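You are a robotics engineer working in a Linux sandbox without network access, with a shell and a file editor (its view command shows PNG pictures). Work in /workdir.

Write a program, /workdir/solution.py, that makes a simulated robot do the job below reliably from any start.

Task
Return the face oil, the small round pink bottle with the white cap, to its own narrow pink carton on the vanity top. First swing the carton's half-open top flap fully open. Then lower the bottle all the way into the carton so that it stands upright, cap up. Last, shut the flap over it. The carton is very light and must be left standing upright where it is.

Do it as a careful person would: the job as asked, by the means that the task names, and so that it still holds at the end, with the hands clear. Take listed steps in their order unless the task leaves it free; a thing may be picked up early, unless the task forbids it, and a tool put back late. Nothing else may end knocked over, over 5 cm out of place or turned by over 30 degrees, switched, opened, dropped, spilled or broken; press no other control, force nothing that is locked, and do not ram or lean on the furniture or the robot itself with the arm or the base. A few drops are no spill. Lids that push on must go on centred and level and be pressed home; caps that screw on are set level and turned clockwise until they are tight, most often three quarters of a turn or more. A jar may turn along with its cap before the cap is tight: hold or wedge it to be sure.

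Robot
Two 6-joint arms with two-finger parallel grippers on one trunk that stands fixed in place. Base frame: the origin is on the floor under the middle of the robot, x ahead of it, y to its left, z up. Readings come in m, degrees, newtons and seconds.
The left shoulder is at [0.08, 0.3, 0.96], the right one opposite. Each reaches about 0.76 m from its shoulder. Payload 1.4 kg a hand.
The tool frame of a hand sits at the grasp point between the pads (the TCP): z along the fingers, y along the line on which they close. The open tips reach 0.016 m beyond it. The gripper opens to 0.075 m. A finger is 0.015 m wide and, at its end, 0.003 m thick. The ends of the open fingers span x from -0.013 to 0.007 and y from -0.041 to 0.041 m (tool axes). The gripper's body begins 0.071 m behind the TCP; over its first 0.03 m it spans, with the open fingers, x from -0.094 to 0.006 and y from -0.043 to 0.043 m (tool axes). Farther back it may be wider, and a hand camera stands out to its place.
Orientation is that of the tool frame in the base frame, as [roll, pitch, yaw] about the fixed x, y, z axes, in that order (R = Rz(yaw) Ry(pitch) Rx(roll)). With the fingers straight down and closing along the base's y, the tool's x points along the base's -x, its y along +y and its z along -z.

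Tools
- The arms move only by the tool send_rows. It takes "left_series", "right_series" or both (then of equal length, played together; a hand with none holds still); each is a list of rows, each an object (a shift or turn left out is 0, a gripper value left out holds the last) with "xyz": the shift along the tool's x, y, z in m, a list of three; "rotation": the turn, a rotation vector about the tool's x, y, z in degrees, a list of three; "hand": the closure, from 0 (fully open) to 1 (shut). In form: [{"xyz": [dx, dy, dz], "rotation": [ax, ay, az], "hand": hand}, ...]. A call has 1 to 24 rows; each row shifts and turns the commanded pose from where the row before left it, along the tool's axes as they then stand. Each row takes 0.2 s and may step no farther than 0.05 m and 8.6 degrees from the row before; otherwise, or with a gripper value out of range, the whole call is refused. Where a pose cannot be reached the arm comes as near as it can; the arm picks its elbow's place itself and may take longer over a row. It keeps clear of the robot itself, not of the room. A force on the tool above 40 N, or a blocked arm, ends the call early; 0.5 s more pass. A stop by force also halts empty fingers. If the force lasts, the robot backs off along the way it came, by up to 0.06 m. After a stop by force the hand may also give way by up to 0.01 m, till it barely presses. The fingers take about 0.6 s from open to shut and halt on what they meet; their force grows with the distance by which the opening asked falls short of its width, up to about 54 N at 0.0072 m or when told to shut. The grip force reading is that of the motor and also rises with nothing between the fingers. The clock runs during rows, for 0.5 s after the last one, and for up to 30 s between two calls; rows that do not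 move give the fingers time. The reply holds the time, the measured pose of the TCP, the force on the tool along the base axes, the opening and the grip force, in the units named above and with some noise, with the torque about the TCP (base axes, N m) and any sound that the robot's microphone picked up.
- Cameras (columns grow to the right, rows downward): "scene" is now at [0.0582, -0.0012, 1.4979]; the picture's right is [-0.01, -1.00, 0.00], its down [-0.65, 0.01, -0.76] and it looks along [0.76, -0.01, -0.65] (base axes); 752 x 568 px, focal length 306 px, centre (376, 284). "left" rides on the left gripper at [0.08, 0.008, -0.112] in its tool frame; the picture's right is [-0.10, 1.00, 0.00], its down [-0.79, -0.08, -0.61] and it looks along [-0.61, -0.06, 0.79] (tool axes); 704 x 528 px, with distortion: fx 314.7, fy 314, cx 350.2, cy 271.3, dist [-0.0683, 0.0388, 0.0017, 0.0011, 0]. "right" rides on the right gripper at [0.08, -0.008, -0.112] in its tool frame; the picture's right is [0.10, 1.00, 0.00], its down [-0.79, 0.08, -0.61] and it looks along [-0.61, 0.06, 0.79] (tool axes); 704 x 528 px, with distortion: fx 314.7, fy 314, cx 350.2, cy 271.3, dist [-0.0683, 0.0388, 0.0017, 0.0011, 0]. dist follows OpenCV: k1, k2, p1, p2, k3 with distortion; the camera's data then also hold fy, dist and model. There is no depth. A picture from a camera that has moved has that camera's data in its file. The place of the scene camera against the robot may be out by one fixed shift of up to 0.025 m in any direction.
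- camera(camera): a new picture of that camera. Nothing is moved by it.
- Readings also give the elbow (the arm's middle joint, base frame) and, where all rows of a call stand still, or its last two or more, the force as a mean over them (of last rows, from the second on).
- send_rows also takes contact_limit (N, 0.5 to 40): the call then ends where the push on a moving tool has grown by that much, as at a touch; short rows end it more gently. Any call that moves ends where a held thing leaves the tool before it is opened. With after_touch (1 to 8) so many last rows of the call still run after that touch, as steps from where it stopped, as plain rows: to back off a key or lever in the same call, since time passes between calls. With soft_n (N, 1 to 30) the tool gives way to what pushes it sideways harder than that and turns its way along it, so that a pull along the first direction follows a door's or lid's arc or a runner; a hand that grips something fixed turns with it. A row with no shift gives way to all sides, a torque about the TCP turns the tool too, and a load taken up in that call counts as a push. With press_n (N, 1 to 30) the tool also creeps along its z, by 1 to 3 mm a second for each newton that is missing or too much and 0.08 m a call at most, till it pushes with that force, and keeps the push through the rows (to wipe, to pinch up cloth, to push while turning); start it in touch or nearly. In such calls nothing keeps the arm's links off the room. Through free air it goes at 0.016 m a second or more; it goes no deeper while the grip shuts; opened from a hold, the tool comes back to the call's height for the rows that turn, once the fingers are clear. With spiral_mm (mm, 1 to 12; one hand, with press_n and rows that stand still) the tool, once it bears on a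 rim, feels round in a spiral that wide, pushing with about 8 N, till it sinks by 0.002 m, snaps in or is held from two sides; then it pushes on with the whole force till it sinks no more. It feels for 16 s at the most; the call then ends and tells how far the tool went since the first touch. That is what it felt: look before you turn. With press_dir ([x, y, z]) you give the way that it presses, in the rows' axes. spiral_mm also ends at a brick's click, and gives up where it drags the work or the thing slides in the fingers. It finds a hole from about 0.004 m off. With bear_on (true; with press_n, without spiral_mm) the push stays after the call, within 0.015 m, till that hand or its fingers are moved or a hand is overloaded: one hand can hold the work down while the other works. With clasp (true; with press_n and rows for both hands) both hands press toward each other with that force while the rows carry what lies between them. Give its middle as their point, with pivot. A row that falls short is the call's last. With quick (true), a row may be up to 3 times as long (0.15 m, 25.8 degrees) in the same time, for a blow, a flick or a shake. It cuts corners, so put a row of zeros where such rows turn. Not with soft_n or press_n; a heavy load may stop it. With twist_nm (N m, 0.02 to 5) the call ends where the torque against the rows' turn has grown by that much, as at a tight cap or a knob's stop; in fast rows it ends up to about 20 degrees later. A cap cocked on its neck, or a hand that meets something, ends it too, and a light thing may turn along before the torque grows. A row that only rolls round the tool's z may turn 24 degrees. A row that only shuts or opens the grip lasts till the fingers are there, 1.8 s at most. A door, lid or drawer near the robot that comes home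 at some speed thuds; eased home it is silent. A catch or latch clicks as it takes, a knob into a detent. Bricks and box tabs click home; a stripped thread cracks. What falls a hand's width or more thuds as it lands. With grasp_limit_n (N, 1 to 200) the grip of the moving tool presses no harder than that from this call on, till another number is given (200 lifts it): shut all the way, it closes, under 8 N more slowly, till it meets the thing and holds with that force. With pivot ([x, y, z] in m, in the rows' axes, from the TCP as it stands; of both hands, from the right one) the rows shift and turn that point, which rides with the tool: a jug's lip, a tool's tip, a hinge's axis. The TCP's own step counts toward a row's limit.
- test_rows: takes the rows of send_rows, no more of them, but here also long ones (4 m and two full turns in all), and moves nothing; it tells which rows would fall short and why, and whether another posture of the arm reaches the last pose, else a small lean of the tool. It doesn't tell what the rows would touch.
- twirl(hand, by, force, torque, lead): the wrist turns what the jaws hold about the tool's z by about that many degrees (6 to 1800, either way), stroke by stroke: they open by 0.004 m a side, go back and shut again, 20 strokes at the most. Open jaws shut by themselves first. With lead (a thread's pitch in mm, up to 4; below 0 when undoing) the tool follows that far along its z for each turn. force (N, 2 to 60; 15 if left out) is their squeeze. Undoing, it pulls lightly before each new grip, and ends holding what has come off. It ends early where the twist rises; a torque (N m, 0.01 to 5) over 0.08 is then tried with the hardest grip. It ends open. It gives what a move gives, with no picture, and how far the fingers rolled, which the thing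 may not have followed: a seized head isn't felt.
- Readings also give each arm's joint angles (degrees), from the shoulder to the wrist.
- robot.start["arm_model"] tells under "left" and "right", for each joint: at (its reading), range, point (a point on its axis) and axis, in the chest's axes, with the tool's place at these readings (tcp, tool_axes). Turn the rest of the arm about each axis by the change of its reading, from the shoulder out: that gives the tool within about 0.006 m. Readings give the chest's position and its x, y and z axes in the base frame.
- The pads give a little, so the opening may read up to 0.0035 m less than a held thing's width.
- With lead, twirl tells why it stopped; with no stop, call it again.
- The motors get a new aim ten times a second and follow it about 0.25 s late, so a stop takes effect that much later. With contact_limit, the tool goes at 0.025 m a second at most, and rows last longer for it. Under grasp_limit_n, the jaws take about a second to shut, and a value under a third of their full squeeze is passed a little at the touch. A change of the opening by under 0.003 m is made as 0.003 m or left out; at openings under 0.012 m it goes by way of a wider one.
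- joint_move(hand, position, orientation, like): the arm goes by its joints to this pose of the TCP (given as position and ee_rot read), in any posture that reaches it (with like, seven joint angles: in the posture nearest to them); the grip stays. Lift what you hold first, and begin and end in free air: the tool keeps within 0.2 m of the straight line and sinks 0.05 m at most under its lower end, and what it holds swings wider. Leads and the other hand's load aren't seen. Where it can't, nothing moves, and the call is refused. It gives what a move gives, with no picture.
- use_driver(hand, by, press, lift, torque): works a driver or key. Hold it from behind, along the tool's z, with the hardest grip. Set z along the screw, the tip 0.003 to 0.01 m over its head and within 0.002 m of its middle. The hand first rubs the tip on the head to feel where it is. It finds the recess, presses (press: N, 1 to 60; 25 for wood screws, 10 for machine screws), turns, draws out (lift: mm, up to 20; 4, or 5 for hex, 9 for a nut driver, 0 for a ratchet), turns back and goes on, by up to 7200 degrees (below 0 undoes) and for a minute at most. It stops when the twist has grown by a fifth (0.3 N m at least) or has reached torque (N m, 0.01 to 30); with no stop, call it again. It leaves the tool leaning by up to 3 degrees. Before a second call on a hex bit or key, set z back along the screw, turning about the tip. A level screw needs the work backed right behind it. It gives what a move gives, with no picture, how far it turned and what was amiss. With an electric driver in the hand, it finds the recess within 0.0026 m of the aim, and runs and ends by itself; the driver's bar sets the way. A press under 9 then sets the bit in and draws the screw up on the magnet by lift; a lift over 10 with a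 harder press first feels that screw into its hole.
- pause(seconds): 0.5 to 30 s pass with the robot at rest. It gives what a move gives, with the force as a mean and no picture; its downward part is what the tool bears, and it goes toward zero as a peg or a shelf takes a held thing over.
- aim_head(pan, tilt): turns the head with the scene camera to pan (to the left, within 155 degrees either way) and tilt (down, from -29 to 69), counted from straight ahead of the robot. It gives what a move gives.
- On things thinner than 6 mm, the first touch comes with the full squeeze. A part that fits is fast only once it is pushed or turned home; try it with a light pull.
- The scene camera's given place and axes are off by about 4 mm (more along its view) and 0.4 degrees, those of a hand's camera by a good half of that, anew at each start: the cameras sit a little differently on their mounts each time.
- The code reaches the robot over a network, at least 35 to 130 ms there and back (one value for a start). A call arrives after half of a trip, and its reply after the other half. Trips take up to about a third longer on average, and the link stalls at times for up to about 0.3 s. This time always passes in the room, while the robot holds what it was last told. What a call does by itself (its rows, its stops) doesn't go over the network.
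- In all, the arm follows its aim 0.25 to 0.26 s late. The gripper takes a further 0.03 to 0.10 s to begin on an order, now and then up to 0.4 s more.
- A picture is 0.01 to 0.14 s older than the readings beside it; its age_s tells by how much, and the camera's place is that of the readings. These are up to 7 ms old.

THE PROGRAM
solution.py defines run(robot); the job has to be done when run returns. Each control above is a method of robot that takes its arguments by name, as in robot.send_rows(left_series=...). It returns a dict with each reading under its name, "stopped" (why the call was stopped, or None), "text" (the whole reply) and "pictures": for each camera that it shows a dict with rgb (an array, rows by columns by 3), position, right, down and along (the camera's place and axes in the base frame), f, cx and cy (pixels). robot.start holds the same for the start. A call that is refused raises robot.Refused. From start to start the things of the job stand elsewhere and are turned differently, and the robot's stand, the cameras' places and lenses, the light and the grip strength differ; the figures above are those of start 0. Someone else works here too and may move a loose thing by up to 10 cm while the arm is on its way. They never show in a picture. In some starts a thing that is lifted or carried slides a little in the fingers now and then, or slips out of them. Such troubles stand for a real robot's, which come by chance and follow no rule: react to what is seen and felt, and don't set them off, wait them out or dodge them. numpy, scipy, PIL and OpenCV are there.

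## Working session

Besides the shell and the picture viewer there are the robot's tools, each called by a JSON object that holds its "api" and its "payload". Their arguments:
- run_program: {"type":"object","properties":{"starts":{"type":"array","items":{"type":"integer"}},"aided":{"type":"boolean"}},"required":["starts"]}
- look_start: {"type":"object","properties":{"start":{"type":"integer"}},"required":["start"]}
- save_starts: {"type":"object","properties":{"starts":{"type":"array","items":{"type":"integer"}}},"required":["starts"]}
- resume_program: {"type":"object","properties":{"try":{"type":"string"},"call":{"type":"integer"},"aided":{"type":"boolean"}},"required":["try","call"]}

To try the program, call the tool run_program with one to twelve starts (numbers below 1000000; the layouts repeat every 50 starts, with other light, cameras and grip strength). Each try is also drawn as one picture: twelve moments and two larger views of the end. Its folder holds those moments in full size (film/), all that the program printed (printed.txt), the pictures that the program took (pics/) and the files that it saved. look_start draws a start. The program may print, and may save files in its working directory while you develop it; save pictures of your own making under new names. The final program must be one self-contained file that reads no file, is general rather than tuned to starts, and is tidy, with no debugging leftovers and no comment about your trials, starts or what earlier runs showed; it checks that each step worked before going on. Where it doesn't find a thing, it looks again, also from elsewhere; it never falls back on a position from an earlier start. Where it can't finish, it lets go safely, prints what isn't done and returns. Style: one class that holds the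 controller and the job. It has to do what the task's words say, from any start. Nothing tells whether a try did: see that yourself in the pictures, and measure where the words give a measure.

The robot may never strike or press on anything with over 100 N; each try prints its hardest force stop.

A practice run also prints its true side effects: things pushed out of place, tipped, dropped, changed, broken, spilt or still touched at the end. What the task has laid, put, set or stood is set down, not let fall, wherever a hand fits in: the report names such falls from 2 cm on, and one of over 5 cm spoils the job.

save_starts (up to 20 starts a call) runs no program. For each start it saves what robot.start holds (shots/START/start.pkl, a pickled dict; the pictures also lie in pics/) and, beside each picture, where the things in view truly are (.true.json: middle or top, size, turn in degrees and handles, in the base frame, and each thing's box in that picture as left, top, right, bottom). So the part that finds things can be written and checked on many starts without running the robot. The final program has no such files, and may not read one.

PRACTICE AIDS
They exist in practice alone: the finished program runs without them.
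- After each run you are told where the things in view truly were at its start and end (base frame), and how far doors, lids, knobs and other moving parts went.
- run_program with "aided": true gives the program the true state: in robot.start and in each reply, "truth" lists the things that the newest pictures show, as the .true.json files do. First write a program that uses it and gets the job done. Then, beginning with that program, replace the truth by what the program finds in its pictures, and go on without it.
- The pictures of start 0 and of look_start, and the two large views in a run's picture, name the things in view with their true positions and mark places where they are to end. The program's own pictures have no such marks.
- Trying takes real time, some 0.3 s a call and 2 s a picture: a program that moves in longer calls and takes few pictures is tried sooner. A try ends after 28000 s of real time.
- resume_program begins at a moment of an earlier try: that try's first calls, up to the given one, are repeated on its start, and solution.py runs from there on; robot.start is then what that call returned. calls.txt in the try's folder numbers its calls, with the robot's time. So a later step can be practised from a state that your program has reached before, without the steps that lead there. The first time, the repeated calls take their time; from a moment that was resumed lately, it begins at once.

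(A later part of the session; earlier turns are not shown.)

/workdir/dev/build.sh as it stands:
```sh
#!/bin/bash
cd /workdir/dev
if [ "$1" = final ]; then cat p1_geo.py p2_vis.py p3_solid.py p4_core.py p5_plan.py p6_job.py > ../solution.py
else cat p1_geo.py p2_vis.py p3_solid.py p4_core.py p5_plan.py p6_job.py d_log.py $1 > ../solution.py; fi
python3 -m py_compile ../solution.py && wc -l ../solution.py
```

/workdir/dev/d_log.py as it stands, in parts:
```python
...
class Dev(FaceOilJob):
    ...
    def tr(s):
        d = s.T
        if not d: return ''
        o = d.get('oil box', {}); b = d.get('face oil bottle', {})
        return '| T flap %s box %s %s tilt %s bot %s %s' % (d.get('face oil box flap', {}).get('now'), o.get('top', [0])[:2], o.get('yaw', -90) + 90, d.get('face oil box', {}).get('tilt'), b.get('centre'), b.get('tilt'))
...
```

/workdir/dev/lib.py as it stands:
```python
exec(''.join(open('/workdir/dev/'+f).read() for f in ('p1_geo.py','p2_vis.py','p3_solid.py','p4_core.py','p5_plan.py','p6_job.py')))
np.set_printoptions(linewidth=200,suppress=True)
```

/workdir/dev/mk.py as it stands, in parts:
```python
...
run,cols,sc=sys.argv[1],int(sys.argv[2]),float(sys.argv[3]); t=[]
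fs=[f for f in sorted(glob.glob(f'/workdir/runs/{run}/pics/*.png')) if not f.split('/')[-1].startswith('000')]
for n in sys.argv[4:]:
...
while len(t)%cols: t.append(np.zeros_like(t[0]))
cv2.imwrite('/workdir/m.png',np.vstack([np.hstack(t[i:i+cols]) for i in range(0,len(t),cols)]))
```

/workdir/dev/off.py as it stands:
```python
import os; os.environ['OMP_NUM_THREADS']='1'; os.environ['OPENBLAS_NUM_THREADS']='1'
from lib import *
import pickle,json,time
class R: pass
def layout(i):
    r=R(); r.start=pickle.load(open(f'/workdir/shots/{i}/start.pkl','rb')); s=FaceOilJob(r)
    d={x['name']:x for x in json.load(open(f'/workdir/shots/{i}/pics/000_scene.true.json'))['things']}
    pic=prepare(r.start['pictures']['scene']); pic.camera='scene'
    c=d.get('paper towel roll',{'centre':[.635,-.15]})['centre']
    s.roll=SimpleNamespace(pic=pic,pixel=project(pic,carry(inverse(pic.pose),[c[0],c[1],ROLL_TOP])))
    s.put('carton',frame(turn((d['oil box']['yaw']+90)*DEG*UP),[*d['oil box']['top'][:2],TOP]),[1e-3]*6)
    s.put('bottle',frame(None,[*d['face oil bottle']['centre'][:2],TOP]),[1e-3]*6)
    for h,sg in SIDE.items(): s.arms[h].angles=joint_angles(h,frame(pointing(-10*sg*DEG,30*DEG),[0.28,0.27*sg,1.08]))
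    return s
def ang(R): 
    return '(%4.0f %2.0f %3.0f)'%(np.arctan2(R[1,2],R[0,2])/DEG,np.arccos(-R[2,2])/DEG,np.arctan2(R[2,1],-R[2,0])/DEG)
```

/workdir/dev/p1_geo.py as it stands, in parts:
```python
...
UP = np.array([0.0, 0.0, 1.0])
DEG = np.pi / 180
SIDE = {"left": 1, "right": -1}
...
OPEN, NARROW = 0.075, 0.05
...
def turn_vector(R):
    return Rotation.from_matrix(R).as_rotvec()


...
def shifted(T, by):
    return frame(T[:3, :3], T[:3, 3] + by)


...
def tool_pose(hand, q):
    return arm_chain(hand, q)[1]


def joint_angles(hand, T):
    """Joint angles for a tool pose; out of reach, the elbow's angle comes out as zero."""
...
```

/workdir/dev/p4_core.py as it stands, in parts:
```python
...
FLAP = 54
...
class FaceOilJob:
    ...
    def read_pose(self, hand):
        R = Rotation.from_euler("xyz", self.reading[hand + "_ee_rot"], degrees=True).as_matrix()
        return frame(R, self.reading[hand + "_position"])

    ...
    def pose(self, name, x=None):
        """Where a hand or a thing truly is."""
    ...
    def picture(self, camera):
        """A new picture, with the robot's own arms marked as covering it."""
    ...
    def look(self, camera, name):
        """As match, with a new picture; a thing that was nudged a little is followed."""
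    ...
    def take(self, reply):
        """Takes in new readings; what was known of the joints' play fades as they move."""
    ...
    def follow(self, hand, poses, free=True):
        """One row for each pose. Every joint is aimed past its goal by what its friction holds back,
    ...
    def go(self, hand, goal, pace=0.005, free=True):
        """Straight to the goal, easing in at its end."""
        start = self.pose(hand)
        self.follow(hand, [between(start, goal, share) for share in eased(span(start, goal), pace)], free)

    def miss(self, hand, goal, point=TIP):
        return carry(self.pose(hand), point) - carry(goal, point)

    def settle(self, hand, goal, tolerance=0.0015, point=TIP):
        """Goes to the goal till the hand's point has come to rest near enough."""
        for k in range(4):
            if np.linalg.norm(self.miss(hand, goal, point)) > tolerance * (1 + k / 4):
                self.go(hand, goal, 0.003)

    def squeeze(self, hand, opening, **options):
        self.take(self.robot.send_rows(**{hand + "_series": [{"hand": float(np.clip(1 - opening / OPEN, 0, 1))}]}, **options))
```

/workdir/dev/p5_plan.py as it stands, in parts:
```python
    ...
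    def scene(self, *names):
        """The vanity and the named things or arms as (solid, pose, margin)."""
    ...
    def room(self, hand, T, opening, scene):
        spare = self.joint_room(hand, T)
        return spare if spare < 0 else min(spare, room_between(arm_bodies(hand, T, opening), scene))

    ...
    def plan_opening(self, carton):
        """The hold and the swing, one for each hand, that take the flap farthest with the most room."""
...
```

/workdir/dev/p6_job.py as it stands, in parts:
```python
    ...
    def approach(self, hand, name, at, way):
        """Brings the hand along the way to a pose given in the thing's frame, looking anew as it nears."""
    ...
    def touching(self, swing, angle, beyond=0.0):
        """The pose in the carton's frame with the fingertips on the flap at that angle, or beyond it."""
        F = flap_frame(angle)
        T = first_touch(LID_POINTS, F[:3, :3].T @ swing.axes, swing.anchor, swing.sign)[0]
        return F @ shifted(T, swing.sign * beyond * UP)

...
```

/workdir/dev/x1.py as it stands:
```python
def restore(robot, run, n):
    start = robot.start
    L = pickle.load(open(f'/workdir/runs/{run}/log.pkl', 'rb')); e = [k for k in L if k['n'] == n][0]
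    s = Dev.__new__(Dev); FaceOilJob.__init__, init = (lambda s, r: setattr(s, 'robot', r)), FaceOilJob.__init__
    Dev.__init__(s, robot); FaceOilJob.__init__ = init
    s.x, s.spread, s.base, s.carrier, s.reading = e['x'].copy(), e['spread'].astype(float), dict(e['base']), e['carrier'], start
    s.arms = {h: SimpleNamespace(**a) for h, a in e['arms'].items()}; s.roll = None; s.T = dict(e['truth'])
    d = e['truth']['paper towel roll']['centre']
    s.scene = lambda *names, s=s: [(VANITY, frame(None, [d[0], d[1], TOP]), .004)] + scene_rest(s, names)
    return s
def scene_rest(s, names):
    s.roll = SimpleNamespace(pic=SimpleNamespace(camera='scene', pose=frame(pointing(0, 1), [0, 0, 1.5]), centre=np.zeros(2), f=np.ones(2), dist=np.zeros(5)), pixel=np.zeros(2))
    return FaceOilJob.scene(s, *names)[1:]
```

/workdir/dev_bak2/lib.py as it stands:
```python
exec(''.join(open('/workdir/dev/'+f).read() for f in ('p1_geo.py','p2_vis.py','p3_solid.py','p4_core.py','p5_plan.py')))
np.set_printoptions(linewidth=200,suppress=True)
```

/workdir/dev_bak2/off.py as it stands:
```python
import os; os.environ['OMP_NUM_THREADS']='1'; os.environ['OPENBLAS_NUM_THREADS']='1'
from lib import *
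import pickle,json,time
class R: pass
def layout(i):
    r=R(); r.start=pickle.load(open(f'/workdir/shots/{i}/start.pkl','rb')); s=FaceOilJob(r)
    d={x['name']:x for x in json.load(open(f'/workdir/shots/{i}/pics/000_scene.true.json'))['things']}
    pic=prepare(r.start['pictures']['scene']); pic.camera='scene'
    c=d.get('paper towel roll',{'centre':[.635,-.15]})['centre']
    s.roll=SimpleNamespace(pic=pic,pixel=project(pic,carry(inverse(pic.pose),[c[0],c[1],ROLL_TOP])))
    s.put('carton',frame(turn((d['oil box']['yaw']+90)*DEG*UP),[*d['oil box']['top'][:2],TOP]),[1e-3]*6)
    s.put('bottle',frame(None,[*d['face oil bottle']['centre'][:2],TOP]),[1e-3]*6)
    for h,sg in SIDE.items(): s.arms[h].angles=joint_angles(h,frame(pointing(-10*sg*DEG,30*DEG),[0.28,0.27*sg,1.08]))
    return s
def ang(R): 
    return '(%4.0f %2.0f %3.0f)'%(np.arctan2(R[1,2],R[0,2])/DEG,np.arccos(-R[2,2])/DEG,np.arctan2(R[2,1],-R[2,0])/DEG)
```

{"api": "resume_program", "payload": {"try": "014_start24", "call": 30, "aided": true}}

```text
start 24: the program ran to its end; ended at 107 s after 40 calls; force stops 0; side effects: oil box is still touched; oil box flap is still touched; picture: runs/015_start24/film.png
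truly, at the start (base frame, m): face oil box flap middle [0.606, 0.102, 1.009], turned to 45.0 degrees (shut 0.0, open 160.0); face oil bottle middle [0.621, 0.164, 0.922], turned -88.0 degrees; oil box top [0.604, 0.105, 0.882], turned -155.0 degrees; mirror cord middle [0.441, -0.417, 0.887]; mirror light knob middle [0.509, -0.315, 0.918], turned to 0.0 degrees (shut 0.0, open 90.0); makeup mirror middle [0.538, -0.358, 1.03], turned -146.0 degrees; tissue box middle [0.466, -0.53, 0.936], turned -90.0 degrees; right vanity drawer middle [0.572, -0.333, 0.752], slid to 0.0 (shut 0.0, open 0.36); mirror plug middle [0.592, -0.451, 0.888], turned -108.0 degrees; cat toy pack middle [0.556, -0.538, 0.964], turned -98.0 degrees; face oil cap middle [0.621, 0.164, 0.971], turned -88.0 degrees; face oil box middle [0.604, 0.105, 0.936], turned -155.0 degrees; catnip tube middle [0.6, -0.503, 0.938], turned -120.0 degrees; rose mist bottle middle [0.664, -0.342, 0.933], turned -125.0 degrees; paper towel roll middle [0.635, -0.2, 1.021], turned 110.0 degrees; makeup mirror head middle [0.538, -0.358, 1.173], turned to 37.0 degrees (shut -20.0, open 200.0)
truly, at the end (base frame, m): face oil box flap middle [0.631, 0.064, 1.0], turned to 160.0 degrees (shut 0.0, open 160.0); face oil bottle middle [0.621, 0.164, 0.922], turned -88.0 degrees; oil box top [0.6, 0.098, 0.882], turned -142.0 degrees; face oil cap middle [0.621, 0.164, 0.971], turned -88.0 degrees; face oil box middle [0.601, 0.098, 0.936], turned -142.0 degrees; pink lotion spray button middle [0.688, -0.114, 1.006], slid to -0.0 (shut 0.0, open 0.005); black body mist bottle middle [0.743, -0.06, 0.968], turned -102.0 degrees; pink lotion cap middle [0.688, -0.114, 0.998], turned -96.0 degrees; black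 body mist spray button middle [0.743, -0.06, 1.068], slid to -0.0 (shut 0.0, open 0.005); black body mist cap middle [0.743, -0.06, 1.062], turned -102.0 degrees; pink lotion bottle middle [0.688, -0.114, 0.937], turned -96.0 degrees; mouthwash bottle middle [0.828, 0.019, 1.009], turned -104.0 degrees; brow gel cap middle [0.772, -0.115, 0.975], turned -90.0 degrees; paper towel roll middle [0.635, -0.2, 1.021], turned 110.0 degrees; brow gel bottle middle [0.772, -0.115, 0.927], turned -90.0 degrees; mouthwash cap middle [0.828, 0.019, 1.128], turned -104.0 degrees
truly, parts that move: face oil box flap turns from 0 (shut) to 160 (open) degrees: 45 at the start, 45 to 160 on the way, 160 at the end; mirror light knob turns from 0 (shut) to 90 (open) degrees: 0 at the start, 0 to 0 on the way, 0 at the end; right vanity drawer slides from 0 (shut) to 360 (open) mm: 0 at the start, 0 to 0 on the way, 0 at the end; makeup mirror head turns from -20 (shut) to 200 (open) degrees: 37 at the start, 37 to 37 on the way, 37 at the end; eye wash box flap turns from 0 (shut) to 160 (open) degrees: -0 at the start, -0 to -0 on the way, -0 at the end; black body mist spray button slides from 0 (shut) to 5 (open) mm: -0 at the start, -0 to -0 on the way, -0 at the end; pink lotion spray button slides from 0 (shut) to 5 (open) mm: -0 at the start, -0 to -0 on the way, -0 at the end; cold tap lever turns from 0 (shut) to 75 (open) degrees: 0 at the start, 0 to 0 on the way, 0 at the end
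0, -0.2, 1.9]
 71.5 c5  go left [0.5897 0.1365 0.9858] miss [ 2.4  0.6 12.9] F [0.4, -0.2, 2.5]
 71.5 c6  look#2 left carton True bot 0.61/167 car 0.85/196 fla 0.86/18 su 1.7 | flap 45.4 box [0.6007 0.1087] -65.0 bot [0.6172 0.1678 0.9224] 0.0 | T flap 47.4 box [0.604, 0.105] -65.0 tilt 0 bot [0.621, 0.164, 0.922] 0
 73.3 c7  squeeze right 0 0.0 40.5
 73.3 c7  route right 1 [0.543 0.076 1.005] (37 84 -40) doubt 0.0024
 79.6 c10  look#3 right carton True car 0.87/160 su 1.5 | flap 45.4 box [0.6002 0.1079] -65.2 bot [0.6168 0.167  0.9224] 0.0 | T flap 47.3 box [0.604, 0.105] -65.0 tilt 0 bot [0.621, 0.164, 0.922] 0
 82.5 c11  go right [0.5602 0.0885 1.0053] miss [-1.6 -0.  -0.9] F [-4.7, -3.3, 0.2]
 82.5 c12  look#4 right carton True car 0.90/211 su 1.1 | flap 45.4 box [0.6002 0.1077] -65.2 bot [0.6168 0.1669 0.9224] 0.0 | T flap 47.3 box [0.604, 0.105] -65.0 tilt 0 bot [0.621, 0.164, 0.922] 0
 85.0 c13  go right [0.5698 0.0956 1.0053] miss [ 0.2 -0.7 -0.4] F [-5.8, -3.9, 0.2]
 85.0 c14  look#5 right carton True car 0.82/228 su 0.5 | flap 45.4 box [0.6001 0.1076] -65.2 bot [0.6168 0.1668 0.9224] 0.0 | T flap 47.3 box [0.604, 0.105] -65.0 tilt 0 bot [0.621, 0.164, 0.922] 0
 87.2 c15  go right [0.5745 0.0991 1.0053] miss [ 0.2 -0.6 -0.9] F [-4.9, -4.0, 0.1]
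 87.2 c16  look#6 right carton True car 0.83/237 su 0.4 | flap 45.4 box [0.6001 0.1076] -65.2 bot [0.6168 0.1667 0.9224] 0.0 | T flap 47.3 box [0.604, 0.105] -65.0 tilt 0 bot [0.621, 0.164, 0.922] 0
(-0.027, -0.011)
 89.8 c19  61 [-0.2  1.6 -3.4] [0.5933, 0.1342, 1.0017] | T flap 47.3 box [0.604, 0.105] -65.0 tilt 0 bot [0.621, 0.164, 0.922
 92.2 c22  77 [-0.5  1.5 -6.3] [0.593, 0.134, 1.0019] | T flap 54.6 box [0.602, 0.103] -61.0 tilt 1 bot [0.621, 0.164, 0.922
 94.7 c25  93 [ 0.2  0.9 -0.9] [0.593, 0.1342, 1.0019] | T flap 67.9 box [0.6, 0.098] -52.0 tilt 1 bot [0.621, 0.164, 0.922] 
 97.2 c28  109 [0.5 0.4 1.5] [0.5929, 0.1343, 1.0016] | T flap 87.8 box [0.6, 0.098] -52.0 tilt 1 bot [0.621, 0.164, 0.922] 
 99.6 c31  125 [-0.2 -0.1  0.5] [0.5929, 0.1343, 1.0015] | T flap 107.2 box [0.6, 0.098] -52.0 tilt 1 bot [0.621, 0.164, 0.922]
102.1 c34  141 [-0.5 -0.3  0.2] [0.5929, 0.1343, 1.0015] | T flap 129.6 box [0.6, 0.098] -52.0 tilt 1 bot [0.621, 0.164, 0.922]
104.5 c37  157 [ 0.  -0.5  3.4] [0.593, 0.1344, 1.0015] | T flap 142.6 box [0.6, 0.098] -52.0 tilt 1 bot [0.621, 0.164, 0.922]
107.0 c40  173 [0.5 0.4 5.3] [0.593, 0.1344, 1.0015] | T flap 160.0 box [0.6, 0.098] -52.0 tilt 1 bot [0.621, 0.164, 0.922]
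```

```bash
cd /workdir; ls runs/015_start24/pics/*.png | tail -n 24 | xargs -n1 basename | tr '\n' ' '; cat > dev/crop.py <<'EOF'
import sys,cv2,glob,numpy as np
# crop.py run cols half zoom numbers... : crops about the own fingertips
run,cols,half,z=sys.argv[1],int(sys.argv[2]),int(sys.argv[3]),float(sys.argv[4]); t=[]
fs=[f for f in sorted(glob.glob(f'/workdir/runs/{run}/pics/*.png')) if not f.split('/')[-1].startswith('000')]
for n in sys.argv[5:]:
    f=fs[int(n)-1 if int(n)>0 else int(n)]; im=cv2.imread(f)[::-1,::-1][285-half:285+half,352-half:352+half]
    im=cv2.resize(np.ascontiguousarray((im/255.)**.6*255).astype(np.uint8),None,fx=z,fy=z,interpolation=cv2.INTER_CUBIC); cv2.putText(im,'#'+n+' '+f.split('/')[-1],(4,14),0,.45,(0,0,255),1); t.append(im)
while len(t)%cols: t.append(np.zeros_like(t[0]))
cv2.imwrite('/workdir/m.png',np.vstack([np.hstack(t[i:i+cols]) for i in range(0,len(t),cols)]))
EOF
python3 dev/crop.py 015_start24 4 95 1.9 -17 -16 -14 -12 -21 -15 -13 -11
```

```text
039_left.png 040_left.png 047_left.png 052_right.png 054_right.png 057_right.png 059_right.png 061_right.png 062_left.png 065_right.png 066_left.png 068_right.png 069_left.png 071_right.png 073_left.png 075_right.png 076_left.png 078_right.png 079_left.png 082_right.png 083_left.png 085_right.png 086_left.png 
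```

View /workdir/m.png

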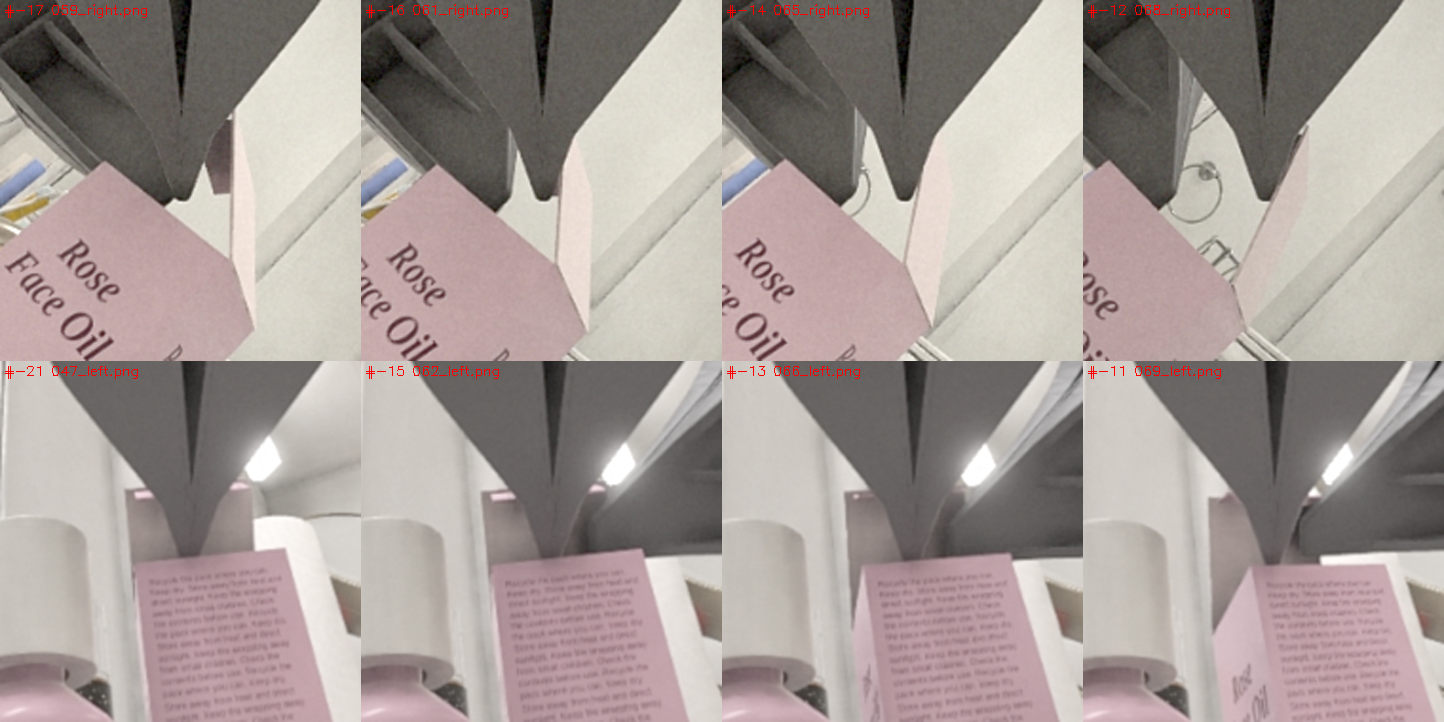

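```bash
cd /workdir; cat > dev/x2.py <<'EOF'
SINK, STEP = 0.008, .5
def run(robot):
    s = restore(robot, '014_start24', 11); s.say = lambda *a: None; s.look('left', 'carton')
    plan = s.plan_opening(s.pose('carton')); hold, swing = plan.hold, plan.swing; h = swing.hand
    s.settle('left', s.pose('carton') @ shifted(hold.at, .004 * UP))
    s.go('left', s.pose('carton') @ shifted(hold.at, -SINK * UP), .002, free=False); s.look('left', 'carton')
    s.squeeze(h, 0); s.approach(h, 'carton', s.touching(swing, s.x[FLAP], -.004), plan.way); C = s.pose('carton')
    for a in range(45, 109, 8):
        P = [C @ s.touching(swing, b * DEG) for b in np.arange(a, a + 8.1, STEP)]
        s.follow(h, P); s.picture('right'); print(a + 8, (C[:3,:3].T @ s.miss(h, P[-1]) * 1e3).round(1), s.reading['left_position'], s.reading['left_ft_force'], s.reading['right_ft_force'], s.tr()[:50])
EOF
cat dev/x1.py dev/x2.py > dev/x.py; dev/build.sh x.py
```

```text
1525 ../solution.py
```

{"api": "resume_program", "payload": {"try": "014_start24", "call": 30, "aided": true}}

```text
start 24: the program ran to its end; ended at 124 s after 32 calls; force stops 0; side effects: oil box is still touched; oil box flap does not stay where it was left; picture: runs/016_start24/film.png
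truly, at the start (base frame, m): face oil box flap middle [0.606, 0.102, 1.009], turned to 45.0 degrees (shut 0.0, open 160.0); face oil bottle middle [0.621, 0.164, 0.922], turned -88.0 degrees; oil box top [0.604, 0.105, 0.882], turned -155.0 degrees; mirror cord middle [0.441, -0.417, 0.887]; mirror light knob middle [0.509, -0.315, 0.918], turned to 0.0 degrees (shut 0.0, open 90.0); makeup mirror middle [0.538, -0.358, 1.03], turned -146.0 degrees; tissue box middle [0.466, -0.53, 0.936], turned -90.0 degrees; right vanity drawer middle [0.572, -0.333, 0.752], slid to 0.0 (shut 0.0, open 0.36); mirror plug middle [0.592, -0.451, 0.888], turned -108.0 degrees; cat toy pack middle [0.556, -0.538, 0.964], turned -98.0 degrees; face oil cap middle [0.621, 0.164, 0.971], turned -88.0 degrees; face oil box middle [0.604, 0.105, 0.936], turned -155.0 degrees; catnip tube middle [0.6, -0.503, 0.938], turned -120.0 degrees; rose mist bottle middle [0.664, -0.342, 0.933], turned -125.0 degrees; paper towel roll middle [0.635, -0.2, 1.021], turned 110.0 degrees; makeup mirror head middle [0.538, -0.358, 1.173], turned to 37.0 degrees (shut -20.0, open 200.0)
truly, at the end (base frame, m): face oil box flap middle [0.612, 0.08, 1.017], turned to 86.6 degrees (shut 0.0, open 160.0); face oil bottle middle [0.621, 0.164, 0.922], turned -88.0 degrees; oil box top [0.596, 0.094, 0.883], turned -142.0 degrees; face oil cap middle [0.621, 0.164, 0.971], turned -88.0 degrees; face oil box middle [0.598, 0.095, 0.936], turned -142.0 degrees; black body mist cap middle [0.743, -0.06, 1.062], turned -102.0 degrees; pink lotion spray button middle [0.688, -0.114, 1.006], slid to -0.0 (shut 0.0, open 0.005); black body mist bottle middle [0.743, -0.06, 0.968], turned -102.0 degrees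; pink lotion cap middle [0.688, -0.114, 0.998], turned -96.0 degrees; pink lotion bottle middle [0.688, -0.114, 0.937], turned -96.0 degrees; mouthwash bottle middle [0.828, 0.019, 1.009], turned -104.0 degrees; brow gel cap middle [0.772, -0.115, 0.975], turned -90.0 degrees; mouthwash cap middle [0.828, 0.019, 1.128], turned -104.0 degrees; paper towel roll middle [0.635, -0.2, 1.021], turned 110.0 degrees; brow gel bottle middle [0.772, -0.115, 0.927], turned -90.0 degrees; purple body mist cap middle [0.838, -0.063, 1.04], turned -60.0 degrees
truly, parts that move: face oil box flap turns from 0 (shut) to 160 (open) degrees: 45 at the start, 45 to 86.6 on the way, 86.6 at the end; mirror light knob turns from 0 (shut) to 90 (open) degrees: 0 at the start, 0 to 0 on the way, 0 at the end; right vanity drawer slides from 0 (shut) to 360 (open) mm: 0 at the start, 0 to 0 on the way, 0 at the end; makeup mirror head turns from -20 (shut) to 200 (open) degrees: 37 at the start, 37 to 37 on the way, 37 at the end; black body mist spray button slides from 0 (shut) to 5 (open) mm: -0 at the start, -0 to -0 on the way, -0 at the end; pink lotion spray button slides from 0 (shut) to 5 (open) mm: -0 at the start, -0 to -0 on the way, -0 at the end
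53 [-1.2  0.5 -4. ] [0.5954, 0.1348, 1.002] [-1.5, 0.0, 2.6] [0.7, 0.6, -1.5] | T flap 47.1 box [0.604, 0.105] -65.0 tilt 0 bot 
61 [-0.4  0.5 -0.4] [0.5955, 0.1348, 1.0019] [-2.1, 0.0, 1.2] [5.8, 7.2, -2.1] | T flap 50.7 box [0.603, 0.104] -64.0 tilt 0 bot 
69 [-1.   0.1 -4.6] [0.5955, 0.1347, 1.0018] [-1.8, 0.3, 2.7] [3.5, 4.2, -1.4] | T flap 52.5 box [0.602, 0.103] -62.0 tilt 0 bot 
77 [-1.2 -0.  -0.9] [0.5952, 0.1347, 1.002] [-0.8, -0.3, 1.8] [0.4, -0.3, -2.3] | T flap 59.5 box [0.6, 0.101] -59.0 tilt 1 bot [0
85 [-0.6 -0.5 -3.3] [0.5951, 0.1348, 1.0019] [-1.5, -0.2, 1.5] [4.0, 4.1, 0.1] | T flap 65.6 box [0.599, 0.098] -55.0 tilt 1 bot 
93 [ 0.1 -0.  -0.5] [0.5953, 0.135, 1.0019] [-2.2, -0.4, 1.5] [3.1, 3.9, -1.1] | T flap 72.3 box [0.597, 0.095] -54.0 tilt 2 bot 
101 [-0.7 -0.5 -0.6] [0.5954, 0.1351, 1.0019] [-1.6, -0.4, 1.1] [3.6, 3.3, -1.5] | T flap 76.7 box [0.597, 0.094] -53.0 tilt 2 bot 
109 [-1.3  0.1  0.3] [0.5954, 0.1351, 1.0018] [-1.0, -0.8, 0.8] [2.0, 2.9, -0.6] | T flap 86.6 box [0.596, 0.094] -52.0 tilt 2 bot
```

```bash
cd /workdir; cat > dev/x2.py <<'EOF'
SINK, STEP = 0.025, 4
def run(robot):
    s = restore(robot, '014_start24', 11); s.say = lambda *a: None; s.look('left', 'carton')
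    plan = s.plan_opening(s.pose('carton')); hold, swing = plan.hold, plan.swing; h = swing.hand
    s.settle('left', s.pose('carton') @ shifted(hold.at, .004 * UP)); print(s.reading['left_position'], s.reading['left_ee_rot'],s.reading['left_ft_force'])
    for sink in (.004,.012,SINK):
        s.go('left', s.pose('carton') @ shifted(hold.at, -sink * UP), .002, free=False); s.look('left', 'carton'); s.take(robot.pause(seconds=1))
        print(s.reading['left_position'], s.reading['left_ee_rot'],s.reading['left_ft_force'],((joint_angles('left',s.arms['left'].aim)-s.arms['left'].angles)/DEG).round(2), s.tr()[:50])
    s.squeeze(h, 0); s.approach(h, 'carton', s.touching(swing, s.x[FLAP], -.004), plan.way); C = s.pose('carton')
    for a in range(45, 109, 16):
        P = [C @ s.touching(swing, b * DEG) for b in np.arange(a, a + 16.1, STEP)]
        s.follow(h, P); s.picture('right'); print(a + 16, (C[:3,:3].T @ s.miss(h, P[-1]) * 1e3).round(1), s.reading['left_position'], s.reading['left_ft_force'], s.tr()[:50])
EOF
cat dev/x1.py dev/x2.py > dev/x.py; dev/build.sh x.py
```

```text
1527 ../solution.py
```

{"api": "resume_program", "payload": {"try": "014_start24", "call": 30, "aided": true}}

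```text
start 24: the program ran to its end; ended at 107 s after 31 calls; force stops 0; side effects: oil box is still touched; oil box flap is still touched; picture: runs/017_start24/film.png
truly, at the start (base frame, m): face oil box flap middle [0.606, 0.102, 1.009], turned to 45.0 degrees (shut 0.0, open 160.0); face oil bottle middle [0.621, 0.164, 0.922], turned -88.0 degrees; oil box top [0.604, 0.105, 0.882], turned -155.0 degrees; mirror cord middle [0.441, -0.417, 0.887]; mirror light knob middle [0.509, -0.315, 0.918], turned to 0.0 degrees (shut 0.0, open 90.0); makeup mirror middle [0.538, -0.358, 1.03], turned -146.0 degrees; tissue box middle [0.466, -0.53, 0.936], turned -90.0 degrees; right vanity drawer middle [0.572, -0.333, 0.752], slid to 0.0 (shut 0.0, open 0.36); mirror plug middle [0.592, -0.451, 0.888], turned -108.0 degrees; cat toy pack middle [0.556, -0.538, 0.964], turned -98.0 degrees; face oil cap middle [0.621, 0.164, 0.971], turned -88.0 degrees; face oil box middle [0.604, 0.105, 0.936], turned -155.0 degrees; catnip tube middle [0.6, -0.503, 0.938], turned -120.0 degrees; rose mist bottle middle [0.664, -0.342, 0.933], turned -125.0 degrees; paper towel roll middle [0.635, -0.2, 1.021], turned 110.0 degrees; makeup mirror head middle [0.538, -0.358, 1.173], turned to 37.0 degrees (shut -20.0, open 200.0)
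truly, at the end (base frame, m): face oil box flap middle [0.616, 0.078, 1.015], turned to 107.9 degrees (shut 0.0, open 160.0); face oil bottle middle [0.621, 0.164, 0.922], turned -88.0 degrees; oil box top [0.604, 0.105, 0.882], turned -155.0 degrees; face oil cap middle [0.621, 0.164, 0.971], turned -88.0 degrees; face oil box middle [0.604, 0.105, 0.935], turned -155.0 degrees; black body mist spray button middle [0.743, -0.06, 1.068], slid to -0.0 (shut 0.0, open 0.005); black body mist cap middle [0.743, -0.06, 1.062], turned -102.0 degrees; pink lotion spray button middle [0.688, -0.114, 1.006], slid to -0.0 (shut 0.0, open 0.005); pink lotion cap middle [0.688, -0.114, 0.998], turned -96.0 degrees; black body mist bottle middle [0.743, -0.06, 0.968], turned -102.0 degrees; pink lotion bottle middle [0.688, -0.114, 0.937], turned -96.0 degrees; mouthwash bottle middle [0.828, 0.019, 1.009], turned -104.0 degrees; brow gel cap middle [0.772, -0.115, 0.975], turned -90.0 degrees; mouthwash cap middle [0.828, 0.019, 1.128], turned -104.0 degrees; paper towel roll middle [0.635, -0.2, 1.021], turned 110.0 degrees; brow gel bottle middle [0.772, -0.115, 0.927], turned -90.0 degrees
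truly, parts that move: face oil box flap turns from 0 (shut) to 160 (open) degrees: 45 at the start, 45 to 107.9 on the way, 107.9 at the end; mirror light knob turns from 0 (shut) to 90 (open) degrees: 0 at the start, 0 to 0 on the way, 0 at the end; right vanity drawer slides from 0 (shut) to 360 (open) mm: 0 at the start, 0 to 0 on the way, 0 at the end; makeup mirror head turns from -20 (shut) to 200 (open) degrees: 37 at the start, 37 to 37 on the way, 37 at the end; black body mist spray button slides from 0 (shut) to 5 (open) mm: -0 at the start, -0 to -0 on the way, -0 at the end; pink lotion spray button slides from 0 (shut) to 5 (open) mm: -0 at the start, -0 to -0 on the way, -0 at the end
[0.5932, 0.1339, 1.0061] [158.6, 86.4, 91.6] [0.2, -0.9, 1.5]
[0.5929, 0.1344, 1.0021] [142.7, 86.3, 75.5] [-0.6, 0.1, 2.7] [0.07 0.78 0.34 0.21 0.14 0.2 ] | T flap 46.9 box [0.604, 0.105] -65.0 tilt 0 bot 
[0.5927, 0.1307, 1.001] [119.7, 85.6, 51.9] [-1.3, 0.9, 3.2] [-0.36  1.15  0.39  1.69  0.11  0.22] | T flap 46.9 box [0.604, 0.105] -65.0 tilt 0 bot 
[0.5945, 0.1299, 1.0] [104.9, 84.1, 37.3] [0.7, 1.2, 5.3] [-0.21  2.18  0.78  3.18 -0.36 -0.09] | T flap 46.9 box [0.604, 0.105] -65.0 tilt 0 bot 
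61 [-0.4  0.5 -5.7] [0.5943, 0.1299, 0.9999] [-0.2, 0.5, 4.9] | T flap 46.8 box [0.604, 0.105] -65.0 tilt 0 bot 
77 [-2.  -0.5 -5.2] [0.5943, 0.1299, 0.9999] [0.1, 1.0, 4.9] | T flap 60.9 box [0.604, 0.105] -65.0 tilt 0 bot 
93 [-0.6  0.2 -3.1] [0.5943, 0.1299, 0.9999] [0.8, 0.8, 5.0] | T flap 88.8 box [0.604, 0.105] -65.0 tilt 0 bot 
109 [0.1 0.7 2.8] [0.5943, 0.1299, 0.9999] [0.5, 1.2, 5.0] | T flap 107.9 box [0.604, 0.105] -65.0 tilt 0 bot
```

```bash
cd /workdir/dev; cat > t11.py <<'EOF'
from lib import *
import pickle
def jac(hand,q):
    T=tool_pose(hand,q); J=np.zeros((6,6))
    for i in range(6):
        U=tool_pose(hand,q+1e-6*np.eye(6)[i]); J[:3,i]=(U[:3,3]-T[:3,3])/1e-6; J[3:,i]=turn_vector(U[:3,:3]@T[:3,:3].T)/1e-6
    return J
for run in('014_start0','014_start24'):
  L=pickle.load(open(f'/workdir/runs/{run}/log.pkl','rb'))
  for h in SIDE:
    D=[];Tq=[];last=None
    for e in L:
        a=e['arms'][h]; r=e['reading']
        if last is not None and np.allclose(last,a['aim']): continue
        last=a['aim']; D.append(joint_angles(h,a['aim'])-a['angles']); Tq.append(-jac(h,a['angles']).T@np.r_[r[h+'_ft_force'],r[h+'_moment']])
    D=np.array(D);Tq=np.array(Tq)
    print(run,h,len(D),' '.join('k%.0f r%.2f|'%(np.polyfit(D[:,i],Tq[:,i],1)[0],np.corrcoef(D[:,i],Tq[:,i])[0,1]) for i in range(6)), (L[-1]['arms'][h]['lag']/DEG).round(2).tolist())
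EOF
python3 t11.py; python3 v.py 014_start0 18 70 '>>,route,squeeze' | cut -c1-110 | grep -v '^c[0-9]* go' | tail -n 16
```

```text
014_start0 left 25 k90 r0.52| k17 r0.23| k100 r0.46| k-23 r-0.17| k-1 r-0.05| k4 r0.25| [[-0.27, -0.77, -0.74, -1.1, -0.16, -0.19], [0.09, 0.43, -0.07, -0.09, 0.34, 0.29]]
014_start0 right 14 k68 r0.64| k22 r0.36| k86 r0.91| k32 r0.47| k-9 r-0.18| k10 r0.57| [[-0.05, -0.45, -0.55, -0.28, -0.27, -0.17], [0.29, 0.61, 0.35, 0.46, 0.4, 0.31]]
014_start24 left 39 k82 r0.46| k13 r0.21| k120 r0.69| k-12 r-0.16| k-4 r-0.08| k6 r0.25| [[-0.23, -0.99, -0.89, -1.1, -0.56, -0.28], [0.11, 0.36, 0.2, -0.01, 0.27, 0.21]]
014_start24 right 23 k26 r0.31| k27 r0.38| k60 r0.48| k38 r0.45| k-5 r-0.16| k5 r0.37| [[-0.04, -0.55, -0.29, -0.42, -0.16, -0.18], [0.33, 0.57, 0.49, 0.33, 0.22, 0.35]]
c36 #13 R c b.79/28 c.96/135 f.97/10 su .6 fl 46/45 box-2-5 -0° @516,-36,5 t0 bot+0-5+0 z0 t0/0
c38 #14 R c b.78/30 c.92/151 f.93/9 su .8 fl 46/45 box-2-5 -1° @516,-36,5 t0 bot+0-5+0 z0 t0/0
c40 #15 R c b.77/30 c.92/156 f.93/9 su .9 fl 46/45 box-2-4 -1° @516,-37,5 t0 bot+0-5+0 z0 t0/0
c42 #16 L c c.96/98 su 1.3 fl 81/85 box-1-5 -0° @516,-37,5 t0 bot+0-5+0 z0 t0/0
c43 #17 R c c.95/113 f.82/16 su 1.8 fl 86/85 box-2-5 -0° @516,-37,5 t0 bot-0-5+0 z0 t0/0
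c45 #18 L c c.96/102 su .8 fl 121/123 box-2-5 -0° @516,-37,5 t0 bot-0-5+0 z0 t0/0
c46 #19 R c c.97/110 f.66/30 su 1.1 fl 122/123 box-2-5 -1° @516,-37,5 t0 bot-0-6+0 z0 t0/0
c48 #20 L c c.95/106 su .7 fl 160/160 box-2-5 -0° @516,-37,5 t0 bot-0-6+0 z0 t0/0
c49 #21 R c c.97/113 f.89/11 su 1.0 fl 159/160 box-2-5 -1° @516,-37,5 t0 bot-0-6+0 z0 t0/0
c59 read_flap#22 L True c.84/168 f.22/33 su .6 fl 159/160 box-2-5 -1° @516,-37,5 t0 bot-0-6+0 z0 t0/0
c59 PLAN pick c2.6 L (-7 58 0) {'cost': np.float64(2.645), 'azimuth': np.float64(-0.8555), 'lowest': np.float6
c62 #23 L b b.83/64 c.81/166 f.57/38 su 1.0 fl 159/160 box-2-5 -1° @516,-37,5 t0 bot-0-6+0 z0 t0/0
c64 #24 L b b.72/100 c.96/99 f.71/66 su 2.0 fl 160/160 box-2-5 -1° @516,-37,5 t0 bot+0-5+0 z0 t0/0
c66 #25 L b b.69/117 c.98/48 f.76/68 su 2.0 fl 160/160 box-2-5 -1° @516,-37,5 t0 bot+0-5+0 z0 t0/0
c68 #26 L b b.73/122 c.91/8 f.73/68 su .9 fl 160/160 box-2-5 -1° @516,-37,5 t0 bot+0-5+0 z0 t0/0
c70 #27 L b b.77/124 f.72/67 su .7 fl 160/160 box-2-5 -1° @516,-37,5 t0 bot+0-5+0 z0 t0/0
```

```bash
cd /workdir/dev; cat > t12.py <<'EOF'
from off import *
seen={}
for i in range(50):
    s=layout(i); st=s.robot.start
    for h in SIDE:
        T=s.read_pose(h); s.arms[h].angles=joint_angles(h,T)
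        if abs(T[0,3]-.306)>.01 or abs(T[2,3]-.885)>.01: print(i,h,T[:3,3].round(3),ang(T),'room %.3f'%s.room(h,T,OPEN,s.scene('carton','bottle')),s.pose('carton')[:2,3].round(2),s.pose('bottle')[:2,3].round(2))
EOF
python3 t12.py | head -30
```

```text
5 left [0.398 0.303 0.886] (  63  0  63) room 0.001 [ 0.58 -0.01] [ 0.51 -0.01]
5 right [ 0.398 -0.299  0.885] (  72  0  72) room 0.001 [ 0.58 -0.01] [ 0.51 -0.01]
12 right [ 0.3   -0.245  0.874] ( -31  1 -31) room -0.007 [ 0.49 -0.04] [0.53 0.22]
22 left [0.394 0.297 0.89 ] (-148  1 -148) room 0.005 [ 0.56 -0.05] [0.5  0.15]
23 right [ 0.299 -0.242  0.874] (  72  0  72) room -0.006 [0.51 0.06] [0.42 0.1 ]
26 right [ 0.299 -0.242  0.874] (  64  0  63) room -0.006 [0.53 0.08] [0.55 0.23]
29 left [0.398 0.297 0.885] ( -69  1 -68) room 0.016 [ 0.62 -0.02] [0.53 0.16]
29 right [ 0.397 -0.302  0.884] ( -90  0 -90) room 0.016 [ 0.62 -0.02] [0.53 0.16]
31 left [0.496 0.299 0.885] ( 111  1 112) room -0.016 [ 0.53 -0.12] [0.58 0.01]
47 right [ 0.3   -0.246  0.875] ( -27  0 -27) room -0.006 [0.58 0.09] [0.5  0.06]
48 right [ 0.298 -0.245  0.875] (  90  0  90) room -0.005 [0.59 0.15] [0.55 0.06]
```

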